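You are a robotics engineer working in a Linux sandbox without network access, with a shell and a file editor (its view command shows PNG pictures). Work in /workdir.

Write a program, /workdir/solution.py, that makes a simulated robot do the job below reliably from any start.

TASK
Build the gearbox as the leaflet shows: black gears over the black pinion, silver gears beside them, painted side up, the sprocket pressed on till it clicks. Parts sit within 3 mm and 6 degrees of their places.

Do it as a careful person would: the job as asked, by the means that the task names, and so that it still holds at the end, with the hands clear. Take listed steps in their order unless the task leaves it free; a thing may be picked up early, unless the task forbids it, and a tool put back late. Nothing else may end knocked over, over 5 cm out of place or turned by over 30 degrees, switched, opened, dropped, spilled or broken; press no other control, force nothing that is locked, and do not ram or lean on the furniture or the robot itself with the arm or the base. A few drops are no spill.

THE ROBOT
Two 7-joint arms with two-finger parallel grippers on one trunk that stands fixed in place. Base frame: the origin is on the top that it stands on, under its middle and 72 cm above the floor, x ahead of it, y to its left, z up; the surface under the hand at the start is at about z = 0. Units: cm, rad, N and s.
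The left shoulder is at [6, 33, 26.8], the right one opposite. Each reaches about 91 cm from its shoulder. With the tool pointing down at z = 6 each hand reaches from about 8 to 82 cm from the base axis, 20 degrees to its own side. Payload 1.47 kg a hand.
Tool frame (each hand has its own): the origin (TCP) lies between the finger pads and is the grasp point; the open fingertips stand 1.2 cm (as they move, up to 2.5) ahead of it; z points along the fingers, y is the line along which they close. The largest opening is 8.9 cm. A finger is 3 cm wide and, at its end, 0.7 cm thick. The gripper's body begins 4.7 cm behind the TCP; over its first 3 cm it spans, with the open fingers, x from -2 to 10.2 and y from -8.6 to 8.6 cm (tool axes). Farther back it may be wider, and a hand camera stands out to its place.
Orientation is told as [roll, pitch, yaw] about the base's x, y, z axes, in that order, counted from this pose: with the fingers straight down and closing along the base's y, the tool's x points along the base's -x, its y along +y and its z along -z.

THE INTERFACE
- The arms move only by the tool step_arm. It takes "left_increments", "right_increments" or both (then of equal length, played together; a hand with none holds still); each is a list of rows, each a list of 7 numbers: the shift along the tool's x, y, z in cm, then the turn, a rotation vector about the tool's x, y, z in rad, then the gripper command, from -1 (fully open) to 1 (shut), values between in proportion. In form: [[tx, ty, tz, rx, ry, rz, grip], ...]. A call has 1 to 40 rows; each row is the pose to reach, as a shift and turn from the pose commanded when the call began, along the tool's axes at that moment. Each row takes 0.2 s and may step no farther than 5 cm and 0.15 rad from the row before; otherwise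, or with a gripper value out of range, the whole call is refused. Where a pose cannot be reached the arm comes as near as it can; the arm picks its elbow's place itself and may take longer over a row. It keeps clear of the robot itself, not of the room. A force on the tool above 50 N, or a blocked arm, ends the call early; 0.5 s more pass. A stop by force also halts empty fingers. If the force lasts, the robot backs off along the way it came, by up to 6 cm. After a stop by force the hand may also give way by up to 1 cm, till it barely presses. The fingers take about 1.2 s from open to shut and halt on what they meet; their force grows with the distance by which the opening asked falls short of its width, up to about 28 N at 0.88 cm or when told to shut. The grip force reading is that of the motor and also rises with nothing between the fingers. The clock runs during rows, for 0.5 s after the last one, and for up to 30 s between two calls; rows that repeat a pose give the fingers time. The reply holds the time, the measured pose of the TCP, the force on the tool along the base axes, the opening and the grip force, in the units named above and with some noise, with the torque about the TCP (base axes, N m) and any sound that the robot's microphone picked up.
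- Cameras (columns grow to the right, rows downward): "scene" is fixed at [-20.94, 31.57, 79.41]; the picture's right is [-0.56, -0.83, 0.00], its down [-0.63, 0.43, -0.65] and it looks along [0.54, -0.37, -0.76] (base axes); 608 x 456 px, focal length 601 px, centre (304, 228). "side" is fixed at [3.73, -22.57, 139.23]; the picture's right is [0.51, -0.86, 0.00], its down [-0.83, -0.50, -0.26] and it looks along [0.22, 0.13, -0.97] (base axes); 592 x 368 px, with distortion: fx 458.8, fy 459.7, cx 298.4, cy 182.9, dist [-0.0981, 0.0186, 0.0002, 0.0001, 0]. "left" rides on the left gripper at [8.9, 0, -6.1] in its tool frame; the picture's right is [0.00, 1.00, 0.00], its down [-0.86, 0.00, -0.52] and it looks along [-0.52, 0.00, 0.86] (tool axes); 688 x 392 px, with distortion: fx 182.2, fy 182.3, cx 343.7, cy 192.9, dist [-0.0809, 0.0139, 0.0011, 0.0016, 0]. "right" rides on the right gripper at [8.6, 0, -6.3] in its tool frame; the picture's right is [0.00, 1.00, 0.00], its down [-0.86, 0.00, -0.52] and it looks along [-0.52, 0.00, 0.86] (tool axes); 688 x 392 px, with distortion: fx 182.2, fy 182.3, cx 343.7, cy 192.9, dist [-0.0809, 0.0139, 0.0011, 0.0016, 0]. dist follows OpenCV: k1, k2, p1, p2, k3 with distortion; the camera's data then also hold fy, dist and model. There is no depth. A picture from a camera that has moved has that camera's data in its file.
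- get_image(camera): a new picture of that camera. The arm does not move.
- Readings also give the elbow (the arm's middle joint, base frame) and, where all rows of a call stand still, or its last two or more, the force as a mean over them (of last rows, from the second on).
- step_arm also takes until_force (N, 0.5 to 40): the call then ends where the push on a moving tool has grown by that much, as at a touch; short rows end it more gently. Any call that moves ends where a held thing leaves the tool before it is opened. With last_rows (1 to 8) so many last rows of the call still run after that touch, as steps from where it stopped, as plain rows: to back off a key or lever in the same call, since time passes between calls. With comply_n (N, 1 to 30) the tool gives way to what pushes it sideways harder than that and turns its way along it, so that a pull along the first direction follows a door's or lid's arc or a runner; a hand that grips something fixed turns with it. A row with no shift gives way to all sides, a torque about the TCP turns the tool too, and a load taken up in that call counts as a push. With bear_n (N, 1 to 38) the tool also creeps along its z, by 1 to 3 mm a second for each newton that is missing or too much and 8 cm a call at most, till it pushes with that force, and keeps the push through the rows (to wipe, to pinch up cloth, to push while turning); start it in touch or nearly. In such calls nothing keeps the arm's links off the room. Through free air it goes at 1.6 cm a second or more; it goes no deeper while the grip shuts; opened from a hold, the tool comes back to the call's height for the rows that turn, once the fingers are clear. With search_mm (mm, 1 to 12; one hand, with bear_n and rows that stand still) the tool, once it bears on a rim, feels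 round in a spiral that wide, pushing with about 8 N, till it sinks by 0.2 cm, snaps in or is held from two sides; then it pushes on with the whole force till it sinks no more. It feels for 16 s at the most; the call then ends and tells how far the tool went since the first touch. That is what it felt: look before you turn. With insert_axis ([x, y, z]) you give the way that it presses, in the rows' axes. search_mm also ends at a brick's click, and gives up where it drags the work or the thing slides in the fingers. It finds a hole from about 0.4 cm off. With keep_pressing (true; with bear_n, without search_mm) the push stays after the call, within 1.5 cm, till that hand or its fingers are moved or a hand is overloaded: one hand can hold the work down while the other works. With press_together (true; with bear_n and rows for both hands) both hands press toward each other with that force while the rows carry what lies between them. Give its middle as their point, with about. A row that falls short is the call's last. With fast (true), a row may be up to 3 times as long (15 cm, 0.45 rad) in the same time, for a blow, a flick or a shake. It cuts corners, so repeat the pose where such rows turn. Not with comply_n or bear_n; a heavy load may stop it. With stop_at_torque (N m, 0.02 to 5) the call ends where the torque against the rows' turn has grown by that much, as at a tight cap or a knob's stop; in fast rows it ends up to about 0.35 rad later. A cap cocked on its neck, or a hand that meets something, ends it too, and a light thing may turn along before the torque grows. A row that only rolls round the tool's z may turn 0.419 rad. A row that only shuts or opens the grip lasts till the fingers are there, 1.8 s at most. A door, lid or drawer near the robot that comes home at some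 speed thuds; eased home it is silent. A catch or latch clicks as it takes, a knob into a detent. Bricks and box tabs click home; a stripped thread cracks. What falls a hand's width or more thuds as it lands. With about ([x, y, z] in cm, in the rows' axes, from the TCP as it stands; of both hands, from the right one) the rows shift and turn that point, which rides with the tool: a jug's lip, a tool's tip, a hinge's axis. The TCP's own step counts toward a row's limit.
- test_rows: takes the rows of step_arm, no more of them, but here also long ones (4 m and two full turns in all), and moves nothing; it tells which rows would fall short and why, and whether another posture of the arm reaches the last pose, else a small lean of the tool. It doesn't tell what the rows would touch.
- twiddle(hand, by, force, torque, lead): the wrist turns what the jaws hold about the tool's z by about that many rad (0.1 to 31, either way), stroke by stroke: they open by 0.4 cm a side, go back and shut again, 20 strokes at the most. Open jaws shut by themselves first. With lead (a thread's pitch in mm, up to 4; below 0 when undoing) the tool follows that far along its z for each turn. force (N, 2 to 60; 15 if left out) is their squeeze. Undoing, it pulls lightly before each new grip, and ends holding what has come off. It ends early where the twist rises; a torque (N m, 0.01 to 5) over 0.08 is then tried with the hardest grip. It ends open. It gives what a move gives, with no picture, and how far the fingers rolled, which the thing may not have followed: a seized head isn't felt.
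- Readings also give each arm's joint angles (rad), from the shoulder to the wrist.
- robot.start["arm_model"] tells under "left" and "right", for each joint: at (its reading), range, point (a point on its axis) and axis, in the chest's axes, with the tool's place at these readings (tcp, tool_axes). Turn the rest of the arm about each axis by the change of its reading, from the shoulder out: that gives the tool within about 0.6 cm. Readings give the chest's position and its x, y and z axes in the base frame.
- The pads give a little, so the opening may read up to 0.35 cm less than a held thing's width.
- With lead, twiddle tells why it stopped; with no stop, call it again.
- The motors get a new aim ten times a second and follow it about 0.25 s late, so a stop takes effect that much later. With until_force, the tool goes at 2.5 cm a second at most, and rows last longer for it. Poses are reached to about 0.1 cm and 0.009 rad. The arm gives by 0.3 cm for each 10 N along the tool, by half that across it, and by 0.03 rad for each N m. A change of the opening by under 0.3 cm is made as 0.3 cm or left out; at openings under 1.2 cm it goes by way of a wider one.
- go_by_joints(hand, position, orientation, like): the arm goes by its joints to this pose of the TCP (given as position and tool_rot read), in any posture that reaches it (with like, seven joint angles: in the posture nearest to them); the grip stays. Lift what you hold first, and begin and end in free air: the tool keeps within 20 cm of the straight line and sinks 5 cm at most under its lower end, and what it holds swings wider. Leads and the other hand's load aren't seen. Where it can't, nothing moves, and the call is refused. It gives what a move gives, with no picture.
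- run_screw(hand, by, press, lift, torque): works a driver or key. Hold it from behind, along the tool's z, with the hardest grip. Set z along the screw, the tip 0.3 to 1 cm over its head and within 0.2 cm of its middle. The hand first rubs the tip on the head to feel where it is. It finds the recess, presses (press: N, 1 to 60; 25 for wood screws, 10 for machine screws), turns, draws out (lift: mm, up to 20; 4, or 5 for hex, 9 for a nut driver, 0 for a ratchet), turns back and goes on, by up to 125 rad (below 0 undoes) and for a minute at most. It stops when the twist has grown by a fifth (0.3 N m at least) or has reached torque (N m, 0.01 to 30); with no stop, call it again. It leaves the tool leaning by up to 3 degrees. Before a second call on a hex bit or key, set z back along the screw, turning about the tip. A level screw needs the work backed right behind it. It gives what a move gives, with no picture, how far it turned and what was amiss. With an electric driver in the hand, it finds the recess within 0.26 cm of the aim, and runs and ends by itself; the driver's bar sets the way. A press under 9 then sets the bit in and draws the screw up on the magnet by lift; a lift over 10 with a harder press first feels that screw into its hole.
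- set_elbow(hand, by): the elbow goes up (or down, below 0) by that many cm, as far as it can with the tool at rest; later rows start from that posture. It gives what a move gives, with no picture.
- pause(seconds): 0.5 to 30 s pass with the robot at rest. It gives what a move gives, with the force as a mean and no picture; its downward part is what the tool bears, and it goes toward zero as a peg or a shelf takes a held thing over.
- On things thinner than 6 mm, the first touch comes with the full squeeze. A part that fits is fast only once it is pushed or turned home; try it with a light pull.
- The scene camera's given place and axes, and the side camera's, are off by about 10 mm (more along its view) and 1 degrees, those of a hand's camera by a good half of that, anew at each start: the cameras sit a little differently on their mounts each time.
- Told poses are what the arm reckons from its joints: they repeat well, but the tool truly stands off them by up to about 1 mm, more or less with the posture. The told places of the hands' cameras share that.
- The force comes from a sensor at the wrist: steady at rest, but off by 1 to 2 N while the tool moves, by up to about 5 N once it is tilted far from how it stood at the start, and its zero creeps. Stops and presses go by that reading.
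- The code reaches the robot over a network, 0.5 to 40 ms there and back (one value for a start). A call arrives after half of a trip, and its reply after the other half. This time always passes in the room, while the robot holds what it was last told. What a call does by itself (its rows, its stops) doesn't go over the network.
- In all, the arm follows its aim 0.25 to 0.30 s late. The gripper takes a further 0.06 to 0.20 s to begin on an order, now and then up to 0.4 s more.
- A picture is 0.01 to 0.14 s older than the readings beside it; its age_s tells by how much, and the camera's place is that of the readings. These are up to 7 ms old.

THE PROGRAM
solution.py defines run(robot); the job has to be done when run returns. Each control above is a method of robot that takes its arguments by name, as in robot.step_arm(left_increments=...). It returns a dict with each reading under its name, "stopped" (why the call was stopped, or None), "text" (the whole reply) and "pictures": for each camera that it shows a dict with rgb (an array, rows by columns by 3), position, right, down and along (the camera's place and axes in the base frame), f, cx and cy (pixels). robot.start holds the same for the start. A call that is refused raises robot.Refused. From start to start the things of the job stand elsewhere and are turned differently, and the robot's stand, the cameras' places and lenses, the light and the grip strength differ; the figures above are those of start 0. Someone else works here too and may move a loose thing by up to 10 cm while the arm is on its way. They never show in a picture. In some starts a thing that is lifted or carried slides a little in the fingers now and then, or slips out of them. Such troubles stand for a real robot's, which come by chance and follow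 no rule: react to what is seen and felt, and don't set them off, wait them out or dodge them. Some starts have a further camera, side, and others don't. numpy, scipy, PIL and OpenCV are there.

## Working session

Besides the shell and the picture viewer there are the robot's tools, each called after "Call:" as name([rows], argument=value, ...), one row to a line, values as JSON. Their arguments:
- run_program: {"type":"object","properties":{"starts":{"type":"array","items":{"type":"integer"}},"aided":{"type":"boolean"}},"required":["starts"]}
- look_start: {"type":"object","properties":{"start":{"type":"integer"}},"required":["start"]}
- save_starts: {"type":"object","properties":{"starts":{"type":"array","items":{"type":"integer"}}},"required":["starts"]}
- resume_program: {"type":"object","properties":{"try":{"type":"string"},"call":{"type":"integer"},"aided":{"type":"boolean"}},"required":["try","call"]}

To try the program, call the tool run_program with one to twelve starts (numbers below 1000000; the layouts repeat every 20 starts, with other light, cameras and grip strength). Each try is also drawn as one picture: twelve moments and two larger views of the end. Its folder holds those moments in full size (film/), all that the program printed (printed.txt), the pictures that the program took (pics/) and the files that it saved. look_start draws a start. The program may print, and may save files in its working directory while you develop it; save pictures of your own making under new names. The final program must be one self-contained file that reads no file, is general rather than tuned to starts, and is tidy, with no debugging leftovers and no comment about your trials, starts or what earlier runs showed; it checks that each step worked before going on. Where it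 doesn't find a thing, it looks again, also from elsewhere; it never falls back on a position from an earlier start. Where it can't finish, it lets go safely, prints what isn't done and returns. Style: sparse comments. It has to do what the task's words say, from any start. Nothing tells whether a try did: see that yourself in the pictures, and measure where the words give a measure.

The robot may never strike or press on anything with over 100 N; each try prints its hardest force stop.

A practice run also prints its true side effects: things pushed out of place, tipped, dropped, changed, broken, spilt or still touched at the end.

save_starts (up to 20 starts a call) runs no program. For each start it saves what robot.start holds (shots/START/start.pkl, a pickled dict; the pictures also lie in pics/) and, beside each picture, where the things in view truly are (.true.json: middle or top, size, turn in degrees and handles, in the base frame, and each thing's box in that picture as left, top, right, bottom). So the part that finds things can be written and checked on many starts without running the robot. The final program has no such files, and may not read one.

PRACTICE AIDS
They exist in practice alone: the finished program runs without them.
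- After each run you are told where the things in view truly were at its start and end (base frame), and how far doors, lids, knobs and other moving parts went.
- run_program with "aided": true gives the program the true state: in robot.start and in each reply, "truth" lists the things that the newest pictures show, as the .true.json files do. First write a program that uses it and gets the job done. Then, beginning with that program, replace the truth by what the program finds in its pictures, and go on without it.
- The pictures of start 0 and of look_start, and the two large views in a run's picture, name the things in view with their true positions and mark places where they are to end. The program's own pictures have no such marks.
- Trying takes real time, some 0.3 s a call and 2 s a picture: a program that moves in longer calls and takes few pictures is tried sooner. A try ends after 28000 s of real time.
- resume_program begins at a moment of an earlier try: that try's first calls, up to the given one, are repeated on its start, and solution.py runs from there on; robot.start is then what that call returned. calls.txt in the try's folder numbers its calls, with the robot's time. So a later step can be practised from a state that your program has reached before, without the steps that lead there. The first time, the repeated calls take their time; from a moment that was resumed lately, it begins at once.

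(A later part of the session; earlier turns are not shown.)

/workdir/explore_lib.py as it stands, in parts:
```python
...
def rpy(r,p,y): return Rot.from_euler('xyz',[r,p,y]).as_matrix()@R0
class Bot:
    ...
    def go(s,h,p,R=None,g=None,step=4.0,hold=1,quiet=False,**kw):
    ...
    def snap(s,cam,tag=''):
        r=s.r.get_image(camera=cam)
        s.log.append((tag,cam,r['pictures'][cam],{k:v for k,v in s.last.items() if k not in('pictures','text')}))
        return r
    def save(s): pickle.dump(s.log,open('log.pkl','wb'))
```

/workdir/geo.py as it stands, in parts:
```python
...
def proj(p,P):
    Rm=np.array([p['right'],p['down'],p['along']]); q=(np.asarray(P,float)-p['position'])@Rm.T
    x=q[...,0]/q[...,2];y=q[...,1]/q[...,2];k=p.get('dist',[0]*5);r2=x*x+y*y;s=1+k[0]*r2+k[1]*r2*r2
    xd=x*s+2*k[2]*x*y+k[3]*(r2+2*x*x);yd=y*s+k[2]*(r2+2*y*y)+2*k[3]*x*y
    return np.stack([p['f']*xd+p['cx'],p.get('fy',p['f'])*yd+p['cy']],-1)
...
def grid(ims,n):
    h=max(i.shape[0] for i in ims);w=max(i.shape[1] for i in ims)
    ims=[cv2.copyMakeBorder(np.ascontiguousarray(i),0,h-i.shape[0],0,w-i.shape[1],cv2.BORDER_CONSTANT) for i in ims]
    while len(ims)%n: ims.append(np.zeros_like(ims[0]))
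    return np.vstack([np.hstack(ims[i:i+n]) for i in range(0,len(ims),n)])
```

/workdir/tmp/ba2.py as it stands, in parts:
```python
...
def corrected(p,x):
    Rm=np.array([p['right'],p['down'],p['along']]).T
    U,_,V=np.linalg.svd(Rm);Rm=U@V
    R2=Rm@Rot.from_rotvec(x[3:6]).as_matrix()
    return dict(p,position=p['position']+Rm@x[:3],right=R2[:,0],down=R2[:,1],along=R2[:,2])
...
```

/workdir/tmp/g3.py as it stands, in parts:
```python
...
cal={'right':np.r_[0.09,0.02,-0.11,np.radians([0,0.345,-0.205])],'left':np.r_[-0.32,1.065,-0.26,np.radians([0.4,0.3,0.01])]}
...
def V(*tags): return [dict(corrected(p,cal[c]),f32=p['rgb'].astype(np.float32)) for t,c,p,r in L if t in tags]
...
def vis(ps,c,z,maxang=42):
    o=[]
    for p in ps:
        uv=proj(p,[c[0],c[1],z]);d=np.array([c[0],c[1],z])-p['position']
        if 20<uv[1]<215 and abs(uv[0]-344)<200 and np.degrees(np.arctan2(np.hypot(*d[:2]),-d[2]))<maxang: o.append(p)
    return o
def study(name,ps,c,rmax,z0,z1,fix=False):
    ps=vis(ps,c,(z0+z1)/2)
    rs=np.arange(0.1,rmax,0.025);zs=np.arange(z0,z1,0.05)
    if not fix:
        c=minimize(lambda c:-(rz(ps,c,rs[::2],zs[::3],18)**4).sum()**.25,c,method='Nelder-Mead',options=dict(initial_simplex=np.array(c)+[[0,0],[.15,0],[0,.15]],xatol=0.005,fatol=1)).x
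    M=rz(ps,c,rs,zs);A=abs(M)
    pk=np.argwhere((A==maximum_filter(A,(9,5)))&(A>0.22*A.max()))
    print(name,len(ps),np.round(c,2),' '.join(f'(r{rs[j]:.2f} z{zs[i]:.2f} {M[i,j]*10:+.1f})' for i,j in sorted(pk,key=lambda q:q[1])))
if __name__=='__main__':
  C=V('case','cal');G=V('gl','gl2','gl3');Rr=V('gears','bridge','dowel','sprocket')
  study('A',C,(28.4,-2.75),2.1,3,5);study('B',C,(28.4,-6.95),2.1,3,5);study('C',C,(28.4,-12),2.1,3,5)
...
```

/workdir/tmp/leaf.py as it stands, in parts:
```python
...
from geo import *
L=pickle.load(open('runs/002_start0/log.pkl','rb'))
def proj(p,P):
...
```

View /workdir/tmp/a.png

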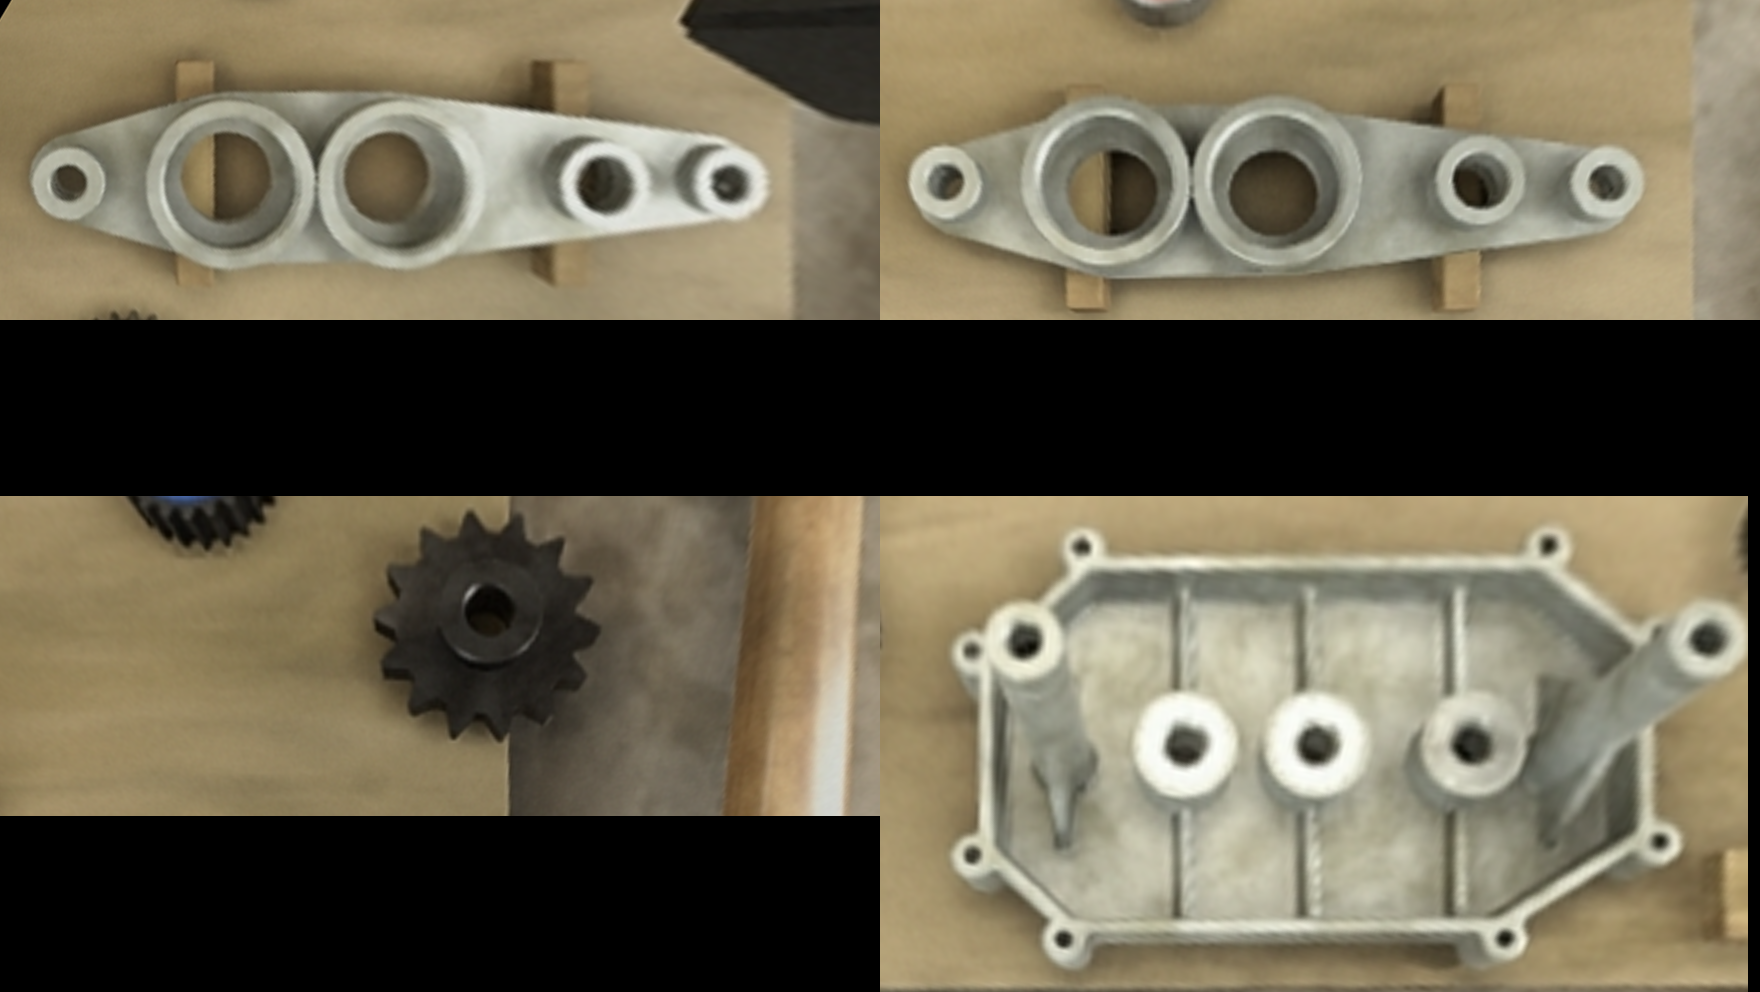

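```bash
cd /workdir; cat > tmp/g4.py <<'EOF'
from g3 import *
C=V('case','cal');Rr=V('gears','bridge','dowel','sprocket')
for u,v in ((1082,547),(1549,545),(971,650),(1655,635),(972,855),(1660,842),(1064,938),(1505,938)):
    study('lug',C,(28.4+8-(v-496)/31,-7+14-(u-880)/31),0.9,3.4,4.5)
for u,v,r in ((68,183,1.2),(230,183,2.3),(400,183,2.3),(600,183,1.3),(727,183,1.2)):
    study('bridge',Rr,(43+4-v/40,-32+11-u/40),r,2,4.2)
study('spr',Rr,(28+4-(620-496)/40,-41+11-490/40),3,1.5,3.5)
p=V('rack');ims=[]
def side(p,c,w,z0,z1,s=60):
    d=np.array(c)-p['position'][:2];d/=np.linalg.norm(d);e=np.array([d[1],-d[0]])
    u,z=np.meshgrid(np.arange(-w,w,1/s),np.arange(z1,z0,-1/s))
    m=proj(p,np.stack([c[0]+u*e[0],c[1]+u*e[1],z],-1)).astype(np.float32)
    im=np.ascontiguousarray(cv2.remap(p['rgb'],m[...,0],m[...,1],cv2.INTER_CUBIC)[:,:,::-1])
    for k in range(int(z0)+1,int(z1)+1): cv2.putText(im,f'-{k}',(0,int((z1-k)*s)+4),0,0.4,(0,0,255))
    return im
L2=pickle.load(open('runs/002_start0/log.pkl','rb'))
q=[corrected(r['pictures'][c],cal[c]) for t,c,r in L2 if t=='part']
cv2.imwrite('tmp/a.png',np.hstack([side(pp,c,2,1,14) for pp,c in ((p[7],(44,0)),(p[7],(44,-6)),(p[7],(44,-12.5)),(q[2],(44,0)),(q[2],(44,-6)),(q[3],(44,-12.5)),(q[6],(24,-27)))]))
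EOF
cd tmp; cd ..; PYTHONPATH=tmp python3 tmp/g4.py
```

```text
Traceback (most recent call last):
  File "/workdir/tmp/g4.py", line 1, in <module>
    from g3 import *
  File "/workdir/tmp/g3.py", line 2, in <module>
    from ba2 import *
  File "/workdir/tmp/ba2.py", line 2, in <module>
    from geo import *
  File "/workdir/geo.py", line 1, in <module>
    import numpy as np, cv2, json, pickle
ModuleNotFoundError: No module named 'cv2'
```

View /workdir/tmp/a.png

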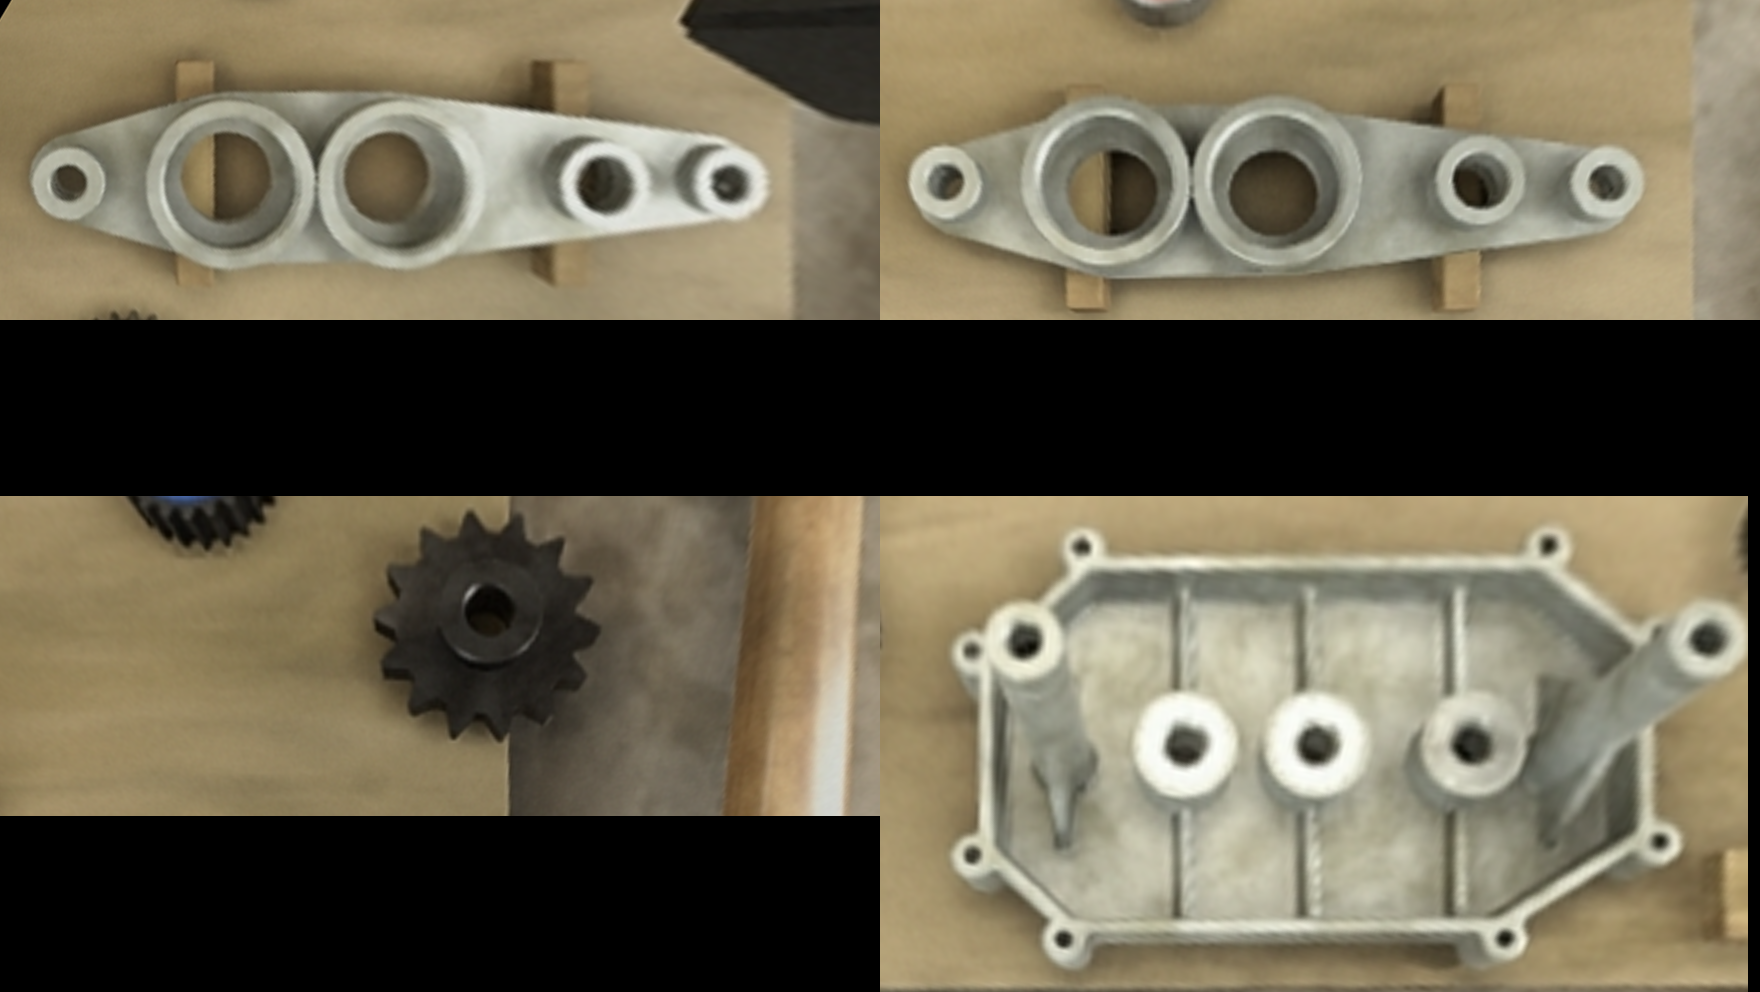

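```bash
cd /workdir; python3 tmp/g4.py && python3 -c "
import cv2; im=cv2.imread('tmp/a.png'); cv2.imwrite('tmp/a.png',cv2.resize(im,None,fx=0.8,fy=0.8,interpolation=cv2.INTER_AREA))"
```

```text
lug 19 [34.78  0.49] (r0.25 z4.10 +13.2) (r0.70 z3.90 -4.0)
lug 23 [ 34.83 -14.49] (r0.27 z4.05 +15.9) (r0.70 z3.90 -4.3)
lug 20 [31.48  4.01] (r0.27 z4.00 +8.1) (r0.72 z3.85 -2.8)
lug 19 [ 31.92 -18.01] (r0.27 z4.05 +12.5) (r0.72 z3.90 -3.7)
lug 20 [24.89  4.  ] (r0.27 z4.00 +11.6) (r0.72 z3.80 -3.6)
lug 21 [ 25.3  -18.04] (r0.27 z4.10 +15.9) (r0.72 z3.95 -6.4)
lug 23 [22.18  1.08] (r0.25 z4.05 +14.8) (r0.72 z3.90 -4.5)
lug 29 [ 22.2  -13.08] (r0.27 z4.10 +17.3) (r0.72 z3.95 -5.1)
bridge 5 [ 42.45 -22.72] (r0.45 z3.10 +20.4) (r0.90 z3.10 -10.6)
bridge 6 [ 42.45 -26.7 ] (r0.32 z2.30 +2.9) (r1.17 z2.65 +10.5) (r1.30 z3.65 +3.1) (r1.65 z3.05 +8.6) (r2.07 z3.20 -10.9)
bridge 6 [ 42.45 -30.91] (r1.15 z2.40 +11.1) (r1.30 z3.65 +2.9) (r1.62 z3.10 +8.7) (r2.07 z3.20 -8.4)
bridge 3 [ 42.45 -35.96] (r0.10 z3.05 +6.0) (r0.25 z2.35 +5.3) (r0.25 z3.25 +4.4) (r0.45 z2.65 +7.5) (r0.45 z3.55 +5.5) (r0.70 z3.10 +19.2) (r1.10 z3.10 -8.0)Traceback (most recent call last):
  File "/workdir/tmp/g4.py", line 6, in <module>
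    study('bridge',Rr,(43+4-v/40,-32+11-u/40),r,2,4.2)
    ~~~~~^^^^^^^^^^^^^^^^^^^^^^^^^^^^^^^^^^^^^^^^^^^^^
  File "/workdir/tmp/g3.py", line 29, in study
    c=minimize(lambda c:-(rz(ps,c,rs[::2],zs[::3],18)**4).sum()**.25,c,method='Nelder-Mead',options=dict(initial_simplex=np.array(c)+[[0,0],[.15,0],[0,.15]],xatol=0.005,fatol=1)).x
      ~~~~~~~~^^^^^^^^^^^^^^^^^^^^^^^^^^^^^^^^^^^^^^^^^^^^^^^^^^^^^^^^^^^^^^^^^^^^^^^^^^^^^^^^^^^^^^^^^^^^^^^^^^^^^^^^^^^^^^^^^^^^^^^^^^^^^^^^^^^^^^^^^^^^^^^^^^^^^^^^^^^^^^^^^^^^
    res = _minimize_neldermead(fun, x0, args, callback, bounds=bounds,
                               **options)
    fsim[k] = func(sim[k])
              ~~~~^^^^^^^^
    fx = function(np.copy(x), *(wrapper_args + args))
  File "/workdir/tmp/g3.py", line 29, in <lambda>
    c=minimize(lambda c:-(rz(ps,c,rs[::2],zs[::3],18)**4).sum()**.25,c,method='Nelder-Mead',options=dict(initial_simplex=np.array(c)+[[0,0],[.15,0],[0,.15]],xatol=0.005,fatol=1)).x
                          ~~^^^^^^^^^^^^^^^^^^^^^^^^^
  File "/workdir/tmp/g3.py", line 18, in rz
    return np.linalg.norm(S.mean((0,3)),axis=-1)*np.sign(S.mean((0,3,4)))
                          ~~~~~~^^^^^^^
    rcount = _count_reduce_items(arr, axis, keepdims=keepdims, where=where)
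    items *= arr.shape[mu.normalize_axis_index(ax, arr.ndim)]
                       ~~~~~~~~~~~~~~~~~~~~~~~^^^^^^^^^^^^^^
numpy.exceptions.AxisError: axis 3 is out of bounds for array of dimension 1
```

View /workdir/tmp/a.png

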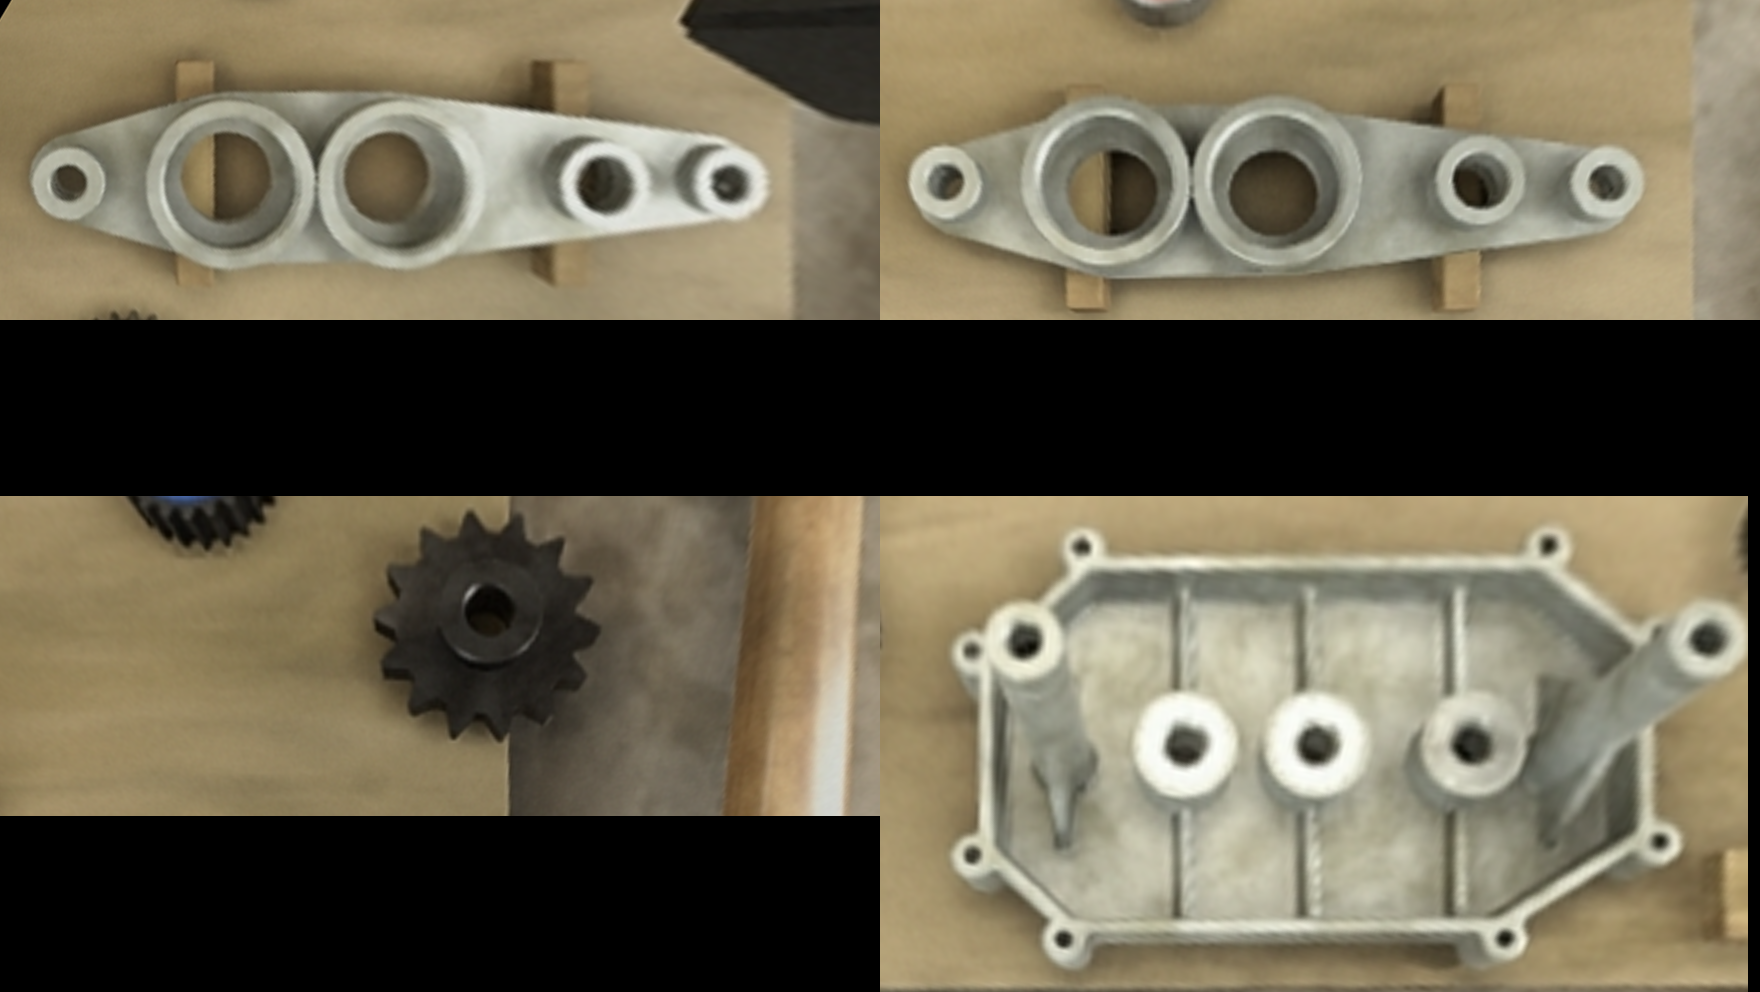

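```bash
cd /workdir; rm tmp/a.png; sed -i 's/,(727,183,1.2)//; /^for u,v in/,+1d' tmp/g4.py; python3 tmp/g4.py | tail -1 && python3 -c "
import cv2; im=cv2.imread('tmp/a.png'); cv2.imwrite('tmp/a.png',cv2.resize(im,None,fx=0.8,fy=0.8,interpolation=cv2.INTER_AREA))"
```

```text
spr 4 [ 29.1  -42.24] (r0.15 z3.25 +3.6) (r0.17 z2.30 -2.6) (r0.45 z2.90 +5.1) (r0.52 z1.75 -3.2) (r0.62 z2.55 +10.2) (r0.65 z1.50 -2.6) (r1.30 z2.55 -5.7) (r2.95 z1.60 +2.9) (r2.97 z1.85 +2.9)
```

View /workdir/tmp/a.png

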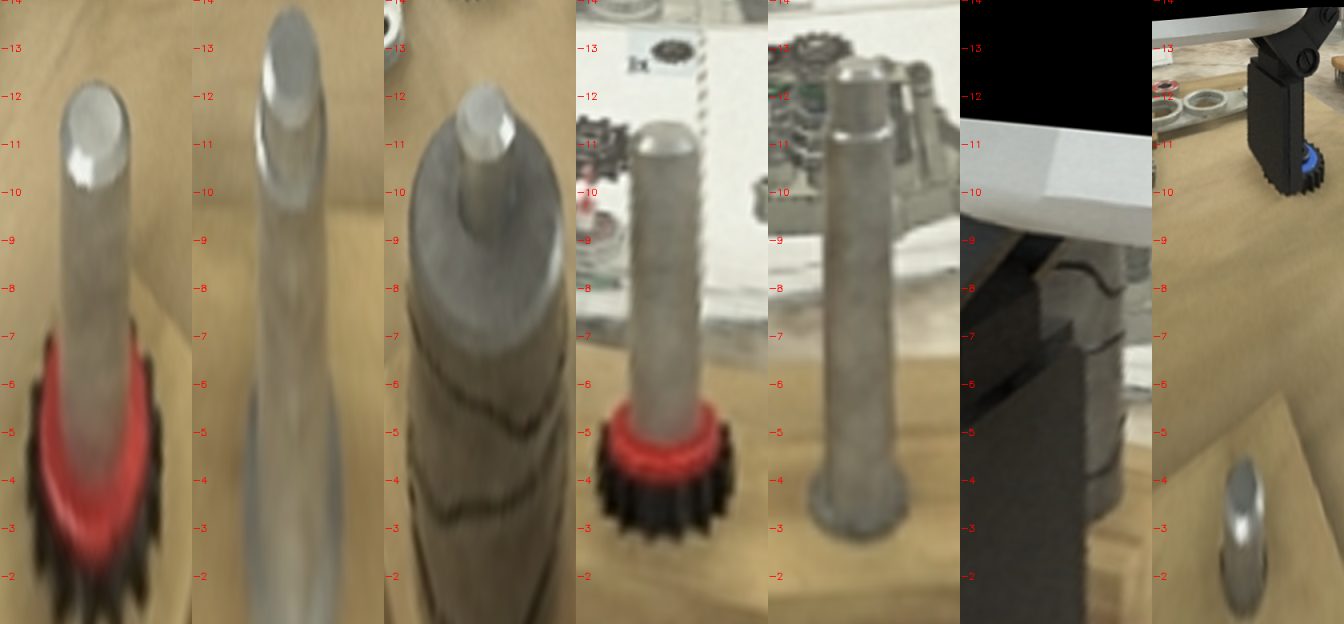

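```bash
cd /workdir; cat explore_lib.py > solution.py; cat >> solution.py <<'EOF'
def tip(w): return 1.2+np.sqrt(5.5**2-(w/2-0.9)**2)-4.204
def G(w): return float(np.clip(1-2*w/8.88,-1,1))
def run(robot):
    b=Bot(robot)
    YAW={'right':-np.pi/2,'left':np.pi/2}
    HOME={'right':[30,-32,24],'left':[30,28,24]}
    for h in HOME: b.go(h,HOME[h],rpy(0,0,YAW[h]),quiet=True)
    def truth(name):
        T=b.r.get_image(camera='scene')['truth']
        return [t for t in T if name in t['name']]
    def job(h,name,xy,w,zt,seat,dz,yaw=None,near=2.0,lift=None):
        print('==',name)
        R=rpy(0,0,YAW[h] if yaw is None else yaw); R2=rpy(0,0,YAW[h])
        z=zt+tip(w)
        b.go(h,[*xy,22],R,G(w+2),quiet=True)
        b.go(h,[*xy,z+4],quiet=True);b.go(h,[*xy,z],step=1.5,quiet=True)
        b.snap(h,name+' pre')
        r=b.go(h,[*xy,z],g=1,hold=4); print('grip',r[h+'_finger_force'])
        b.snap(h,name+' grip')
        b.go(h,[*xy,z+2.5],step=0.5,quiet=True)
        b.go(h,[*xy,24],quiet=True)
        b.go(h,[*seat,24],R2,quiet=True)
        b.go(h,[*seat,z+dz+near+0.6],quiet=True)
        b.snap(h,name+' hover')
        r=b.go(h,[*seat,z+dz-0.15],step=0.2,until_force=8)
        b.snap(h,name+' in')
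        p=b.cmd[h][0]
        b.go(h,p,g=G(w+1.5),hold=3,quiet=True)
        b.go(h,[*p[:2],22],quiet=True)
        print([(t['centre'],t['tilt'],t['foot_top_z']) for t in b.snap(h,name+' after')['truth'] if name in t['name']])
    A=(28.4,-2.8);B=(28.4,-7.0);C=(28.4,-12);P1=(28.4,1.2);P2=(28.4,-15.2)
    job('right','pinion',(44,0),1.4,9.0,A,0.6,near=2)
    job('right','plain',(44,-6),1.4,9.3,B,0.6,near=2)
    def gear(h,name,S,level,yaw=None):
        o='left' if h=='right' else 'right'
        b.go(o,HOME[o],quiet=True)
        t=truth(name)[0];w=t['size'][0];foot=t['foot_top_z'][0]
        top=13.6 if S==B else 12.2
        bottom=max(level+0.15,top+0.5-4.7-tip(w)-0.15)
        job(h,name,t['centre'][:2],w,foot+0.15,S,bottom-foot,yaw,near=top-bottom)
    gear('left','red ringed',B,4.6)
    gear('left','yellow ringed black',A,6,0.3)
    gear('left','yellow ringed silver',B,6,2.4)
    gear('right','blue ringed black',A,7.4)
    gear('left','blue ringed silver',B,7.4)
    gear('left','green ringed black',A,8.8)
    gear('right','green ringed silver',B,8.8,0)
    b.save()
EOF
```

```text
(no output)
```

Call:
run_program(starts=[0], aided=true)

```text
start 0: the program ran to its end; ended at 233 s after 160 calls; force stops 0; side effects: none; picture: runs/005_start0/film.png
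truly, at the start (base frame, cm): pinion shaft middle [44.0, 0.0, 6.6], turned -90.0 degrees; plain shaft middle [44.0, -6.0, 7.3], turned -90.0 degrees; red ringed silver gear middle [16.5, 20.1, 0.7], turned -167.0 degrees; yellow ringed silver gear middle [33.5, 10.5, 2.2], turned -90.0 degrees; yellow ringed black gear middle [27.6, 13.0, 2.2], turned 110.0 degrees; blue ringed silver gear middle [36.4, 18.4, 2.2], turned 47.0 degrees; blue ringed black gear middle [33.6, -34.7, 2.2], turned -85.0 degrees; green ringed silver gear middle [36.5, -24.2, 2.2], turned 25.0 degrees; green ringed black gear middle [45.4, 16.5, 2.2], turned -76.0 degrees; bronze spacer middle [50.2, 23.3, 1.9], turned -117.0 degrees; dowel pin middle [24.0, -22.8, 3.0], turned -90.0 degrees; ball bearing middle [49.1, -28.0, 2.0], turned 12.0 degrees; bronze spacer middle [18.6, 11.6, 0.4], turned 45.0 degrees; dowel pin middle [24.0, -27.0, 3.0], turned -90.0 degrees; ball bearing middle [20.3, -25.6, 1.4], turned 82.0 degrees; shift drum middle [44.0, -12.5, 6.8], turned -90.0 degrees
truly, at the end (base frame, cm): pinion shaft middle [28.5, -2.8, 7.2], turned -90.0 degrees; plain shaft middle [28.5, -7.0, 7.9], turned -90.0 degrees; red ringed silver gear middle [16.5, 20.1, 0.7], turned -167.0 degrees; yellow ringed silver gear middle [28.5, -7.0, 5.2], turned -139.0 degrees; yellow ringed black gear middle [28.4, -2.8, 6.6], turned -174.0 degrees; blue ringed silver gear middle [28.5, -7.0, 6.6], turned 48.0 degrees; blue ringed black gear middle [28.5, -2.8, 8.0], turned -84.0 degrees; green ringed silver gear middle [28.5, -7.0, 8.0], turned -64.0 degrees; green ringed black gear middle [28.4, -2.8, 9.4], turned -77.0 degrees; bronze spacer middle [50.2, 23.3, 1.9], turned -117.0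 degrees; dowel pin middle [24.0, -22.8, 3.0], turned -90.0 degrees; ball bearing middle [49.1, -28.0, 2.0], turned 12.0 degrees; bronze spacer middle [18.6, 11.6, 0.4], turned 45.0 degrees; dowel pin middle [24.0, -27.0, 3.0], turned -90.0 degrees; ball bearing middle [20.3, -25.6, 1.4], turned 82.0 degrees; shift drum middle [44.0, -12.5, 6.8], turned -90.0 degrees
he commanded pose now lies on the row's line, as far along as the tool got 69.2 [-0.3, 0.3, 0.4] 0.0 [2.847, -1.007, -1.463, 2.094, -1.021, 1.386, 0.209]
[([16.5, 20.1, 0.7], 0, [0.0, 1.4])]
== yellow ringed black
left -> [27.6  13.    4.11] err [-0.06  0.03  0.  ] [0. 0. 0.] None 81.8 [0.2, -0.1, 0.3] 3.12 [2.114, -1.642, -1.492, 2.737, -1.525, 1.667, -1.133]
grip 27.8
left -> [28.4  -2.8   8.61] err [-0.01  0.02 -0.03] [-0.002  0.    -0.002] None 97.2 [1.1, -0.5, -0.1] 3.12 [2.71, -1.007, -1.569, 2.309, -1.133, 1.203, 0.225]
[([28.4, -2.8, 6.6], 0, [5.9, 7.3])]
== yellow ringed silver
left -> [33.5  10.5   3.92] err [-0.01  0.04  0.01] [-0.004  0.001  0.002] None 108.9 [0.1, -0.4, 0.2] 4.92 [2.225, -0.984, -1.611, 2.555, -1.246, 1.066, 0.803]
grip 27.8
left -> [28.4  -7.    9.25] err [-0.08  0.03  0.04] [ 0.002 -0.004  0.002] None 124.1 [0.4, -0.2, -1.1] 4.92 [2.878, -0.962, -1.637, 2.178, -1.08, 1.192, 0.229]
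[([28.5, -7.0, 5.2], 0, [4.5, 5.9])]
== blue ringed black
right -> [ 33.6  -34.7    4.06] err [ 0.08  0.   -0.01] [-0.002 -0.003 -0.002] None 136.5 [0.2, -0.1, 0.1] 3.72 [0.531, -0.272, -0.695, 2.918, -0.4, 0.463, -1.353]
grip 27.2
right -> [28.4  -2.8   9.96] err [ 0.04  0.04 -0.05] [-0.002 -0.002 -0.002] None 150.4 [0.0, -0.2, -0.7] 3.72 [0.785, -0.091, 0.148, 2.555, 0.016, 0.677, -0.648]
[([28.5, -2.8, 8.0], 0, [7.3, 8.7])]
== blue ringed silver
left -> [36.4 18.4  4. ] err [-0.02  0.02 -0.03] [0.002 0.    0.   ] None 163.0 [-0.4, -0.3, 0.8] 4.32 [1.943, -1.454, -1.524, 2.595, -1.47, 1.497, -0.176]
grip 27.9
left -> [28.4 -7.   9.9] err [0.01 0.01 0.02] [0. 0. 0.] None 177.6 [0.7, -0.4, -0.4] 4.32 [2.869, -1.025, -1.593, 2.166, -1.115, 1.258, 0.243]
[([28.5, -7.0, 6.6], 0, [5.9, 7.3])]
== green ringed black
left -> [45.4  16.5   3.98] err [-0.01  0.01 -0.03] [0. 0. 0.] None 189.6 [0.2, 0.3, 0.4] 4.48 [2.15, -1.326, -1.606, 2.286, -1.408, 1.388, -0.295]
grip 26.8
left -> [28.4  -2.8  11.28] err [ 0.02  0.03 -0.03] [0.002 0.    0.   ] None 201.6 [0.4, 0.0, -0.8] 4.48 [2.684, -0.981, -1.497, 2.292, -1.066, 1.244, 0.199]
[([28.4, -2.8, 9.4], 0, [8.7, 10.1])]
== green ringed silver
right -> [ 36.5  -24.2    4.08] err [ 0.07 -0.01  0.01] [-0.    -0.006 -0.003] None 215.7 [0.2, 0.0, 0.7] 3.52 [1.299, -0.178, -1.093, 2.784, -0.367, 0.461, -2.594]
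grip 27.5
right -> [28.4  -7.   11.38] err [ 0.07 -0.01  0.01] [ 0.    -0.002  0.002] None 230.1 [0.0, 0.1, -0.5] 3.52 [0.935, -0.239, -0.079, 2.653, -0.031, 0.726, -0.691]
[([28.5, -7.0, 8.0], 0, [7.3, 8.7])]
```

```bash
cd /workdir; head -22 runs/005_start0/printed.txt | cut -c1-520; python3 -c "
from geo import *
L=pickle.load(open('runs/005_start0/log.pkl','rb'))
D={t:p for t,c,p,r in L}
f=lambda p: cv2.resize(p['rgb'][60:330,224:464,::-1],None,fx=1.5,fy=1.5,interpolation=cv2.INTER_CUBIC)[::-1,::-1]
ks=['pinion grip','pinion hover','pinion in','plain hover','red ringed pre','red ringed grip','red ringed hover','yellow ringed black hover','green ringed black hover','green ringed silver after']
cv2.imwrite('tmp/a.png',grid([f(D[k]) for k in ks],5))
"
```

```text
== pinion
right -> [44.    0.   11.49] err [ 0.01  0.02 -0.  ] [-0.002 -0.005 -0.002] None 13.8 [0.0, 0.3, 0.1] 1.48 [0.703, 0.251, 0.014, 2.072, -0.01, 0.815, -0.845]
grip 28.0
right -> [28.4  -2.8  11.94] err [0.07 0.04 0.2 ] [-0.002 -0.002 -0.001] None 23.6 [-0.8, -1.4, 4.5] 1.48 [0.843, -0.143, 0.091, 2.532, 0.014, 0.752, -0.648]
[([28.5, -2.8, 7.2], 0, [2.5, 11.9])]
== plain
right -> [44.   -6.   11.79] err [0.04 0.01 0.05] [-0.002 -0.003 -0.001] None 33.8 [-0.1, 0.0, 0.1] 1.48 [0.675, 0.138, -0.058, 2.215, 0.007, 0.787, -0.955]
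grip 27.5
right -> [28.4  -7.   12.24] err [0.07 0.02 0.21] [-0.004 -0.002 -0.001] None 43.6 [-0.4, -1.1, 2.9] 1.48 [0.796, -0.262, 0.065, 2.637, 0.021, 0.768, -0.726]
[([28.5, -7.0, 7.9], 0, [2.5, 13.3])]
== red ringed
left -> [16.5  20.1   2.31] err [ 0.1  -0.14  2.74] [0.005 0.003 0.002] None 57.3 [-0.1, 0.3, -0.2] 0.0 [1.689, -2.018, -1.501, 3.159, -1.487, 2.019, 0.145]
grip 23.0
left -> [28.4  -7.    9.25] err [ 0.22 -0.22  6.49] [0.005 0.003 0.002] stopped in row 21 (left hand): the force on the tool changed by as much as was asked; the commanded pose now lies on the row's line, as far along as the tool got 69.2 [-0.3, 0.3, 0.4] 0.0 [2.847, -1.007, -1.463, 2.094, -1.021, 1.386, 0.209]
[([16.5, 20.1, 0.7], 0, [0.0, 1.4])]
== yellow ringed black
left -> [27.6  13.    4.11] err [-0.06  0.03  0.  ] [0. 0. 0.] None 81.8 [0.2, -0.1, 0.3] 3.12 [2.114, -1.642, -1.492, 2.737, -1.525, 1.667, -1.133]
grip 27.8
left -> [28.4  -2.8   8.61] err [-0.01  0.02 -0.03] [-0.002  0.    -0.002] None 97.2 [1.1, -0.5, -0.1] 3.12 [2.71, -1.007, -1.569, 2.309, -1.133, 1.203, 0.225]
[([28.4, -2.8, 6.6], 0, [5.9, 7.3])]
== yellow ringed silver
left -> [33.5  10.5   3.92] err [-0.01  0.04  0.01] [-0.004  0.001  0.002] None 108.9 [0.1, -0.4, 0.2] 4.92 [2.225, -0.984, -1.611, 2.555, -1.246, 1.066, 0.803]
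```

View /workdir/tmp/a.png

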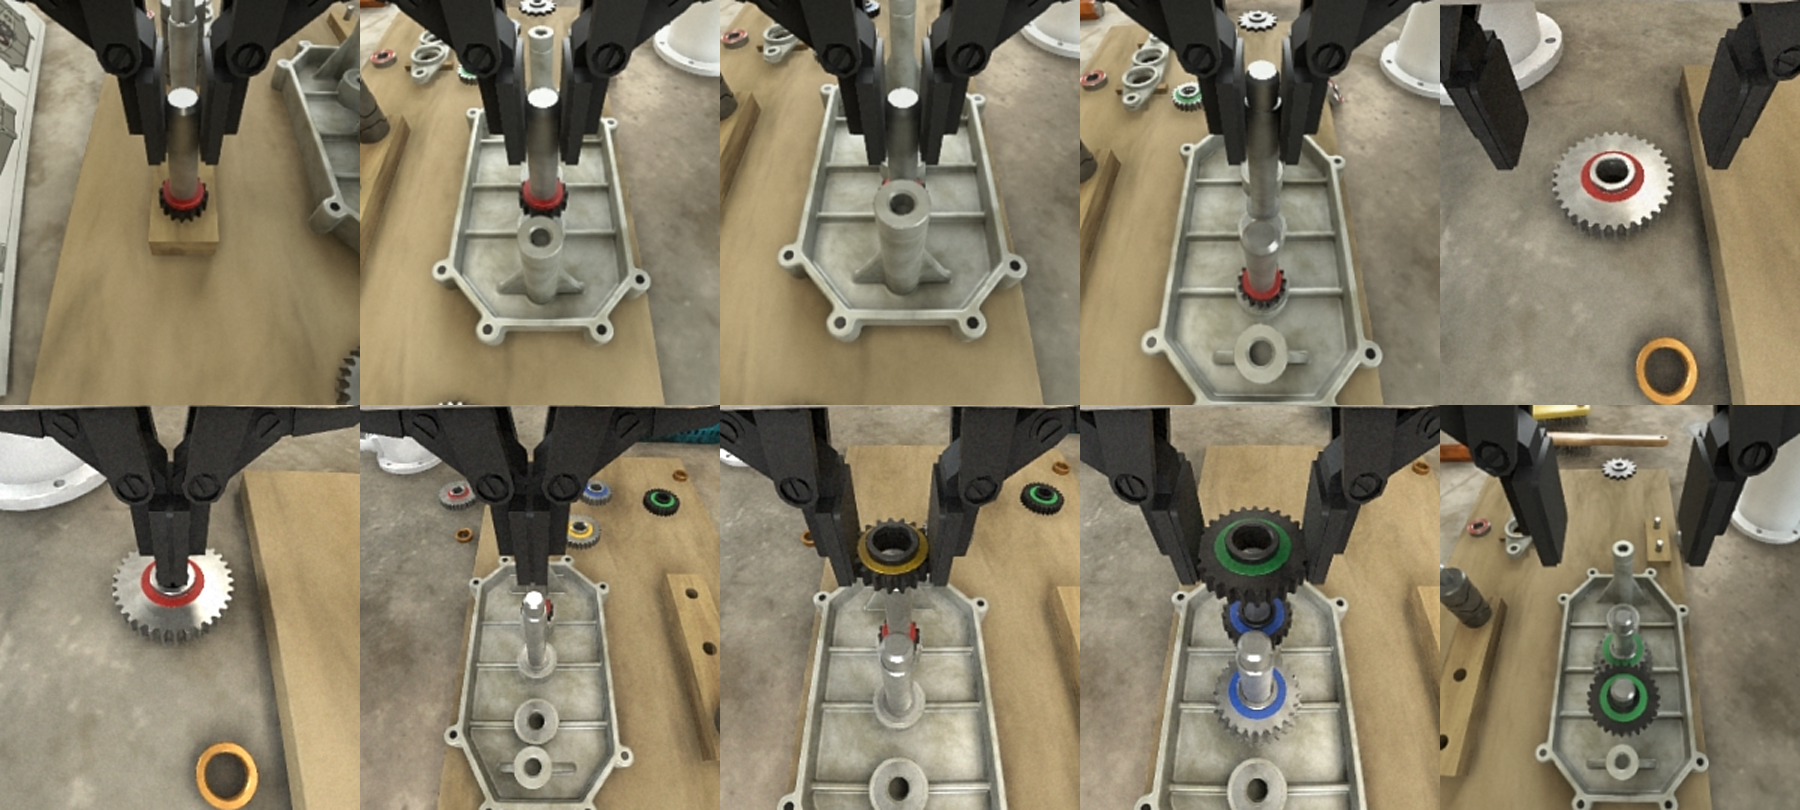

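```bash
cd /workdir; python3 - <<'EOF'
s=open('solution.py').read()
s=s.replace("gear('left','red ringed',B,4.6)","gear('right','red ringed',B,4.6,0)")
s=s.replace("(28.4,","(28.45,")
s=s.replace("b.snap(h,name+' pre')","").replace("b.snap(h,name+' in')","")
s=s.replace("    b.save()\n","""    b.go('right',HOME['right'],quiet=True)
    job('left','spacer',(50.2,23.3),2.2,1.65,A,10.1-1.5+0.15,near=2)
    job('left','spacer',(18.6,11.6),2.2,0.15,B,10.1+0.15,0,near=3.2)
    b.go('left',HOME['left'],quiet=True)
    job('right','dowel',(24,-22.8),0.8,3.2,P1,9.8-1.9,0,near=1.3)
    job('right','dowel',(24,-27),0.8,3.2,P2,9.8-1.9,0,near=1.3)
    job('right','drum',(44,-12.5),3.2,7.7,C,0.6)
    job('right','bridge',(42.5,-30.9),4.2,2.0,B,10.9-2.0,near=2.6)
    job('right','bearing',(49.1,-28),3.2,1.9,B,11.7-1.5,near=1.8)
    b.go('right',[28.45,-7,20],g=G(1.8),quiet=True)
    r=b.go('right',[28.45,-7,13.9],step=0.2,until_force=15); print(r['text'])
    b.go('right',[28.45,-7,22],quiet=True)
    job('right','sprocket',(29.1,-42.24),5.2,1.6,B,12.1-1.5,0,near=1.5)
    b.go('right',[28.45,-7,20],g=G(1.8),quiet=True)
    r=b.go('right',[28.45,-7,14.2],step=0.2,until_force=38); print(r['text'])
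    b.go('right',[28.45,-7,22],quiet=True)
    b.go('right',[36,-7,17],rpy(0,-0.5,0),g=-1,quiet=True); b.snap('right','end')
    b.go('right',[33,-12,22],rpy(0,0,0),g=-1,quiet=True)
    b.go('left',[30,10,24],rpy(0,0,np.pi/2),g=G(3),quiet=True)
    b.go('right',[36,-3,27],rpy(0,-0.7,np.pi/2-1),g=-1,quiet=True); b.snap('right','finger'); b.snap('scene','finger')
    b.go('right',HOME['right'],rpy(0,0,0))
    print(robot.test_rows(right_increments=[[0,0,20,0,0,0,-1],[14,0,20,0,0,0,-1],[20,0,20,0,0,0,-1]]))
    print(robot.test_rows(right_increments=[[0,0,10,0,0,0,-1]]))
    r=robot.go_by_joints(hand='right',position=[35,-25,24],orientation=[0,0,-1.57],like=[0.3,-0.4,0,2.4,0,1.0,-1.2]);print(r['text'])
    b.save()
""")
s=s.replace("r=b.go(h,[*seat,z+dz-0.15],step=0.2,until_force=8)","r=b.go(h,[*seat,z+dz-0.15],step=0.2,until_force=8); print([l for l in r['text'].split('\\n') if not l.startswith(('left','right','chest','time'))])")
open('solution.py','w').write(s)
EOF
```

```text
(no output)
```

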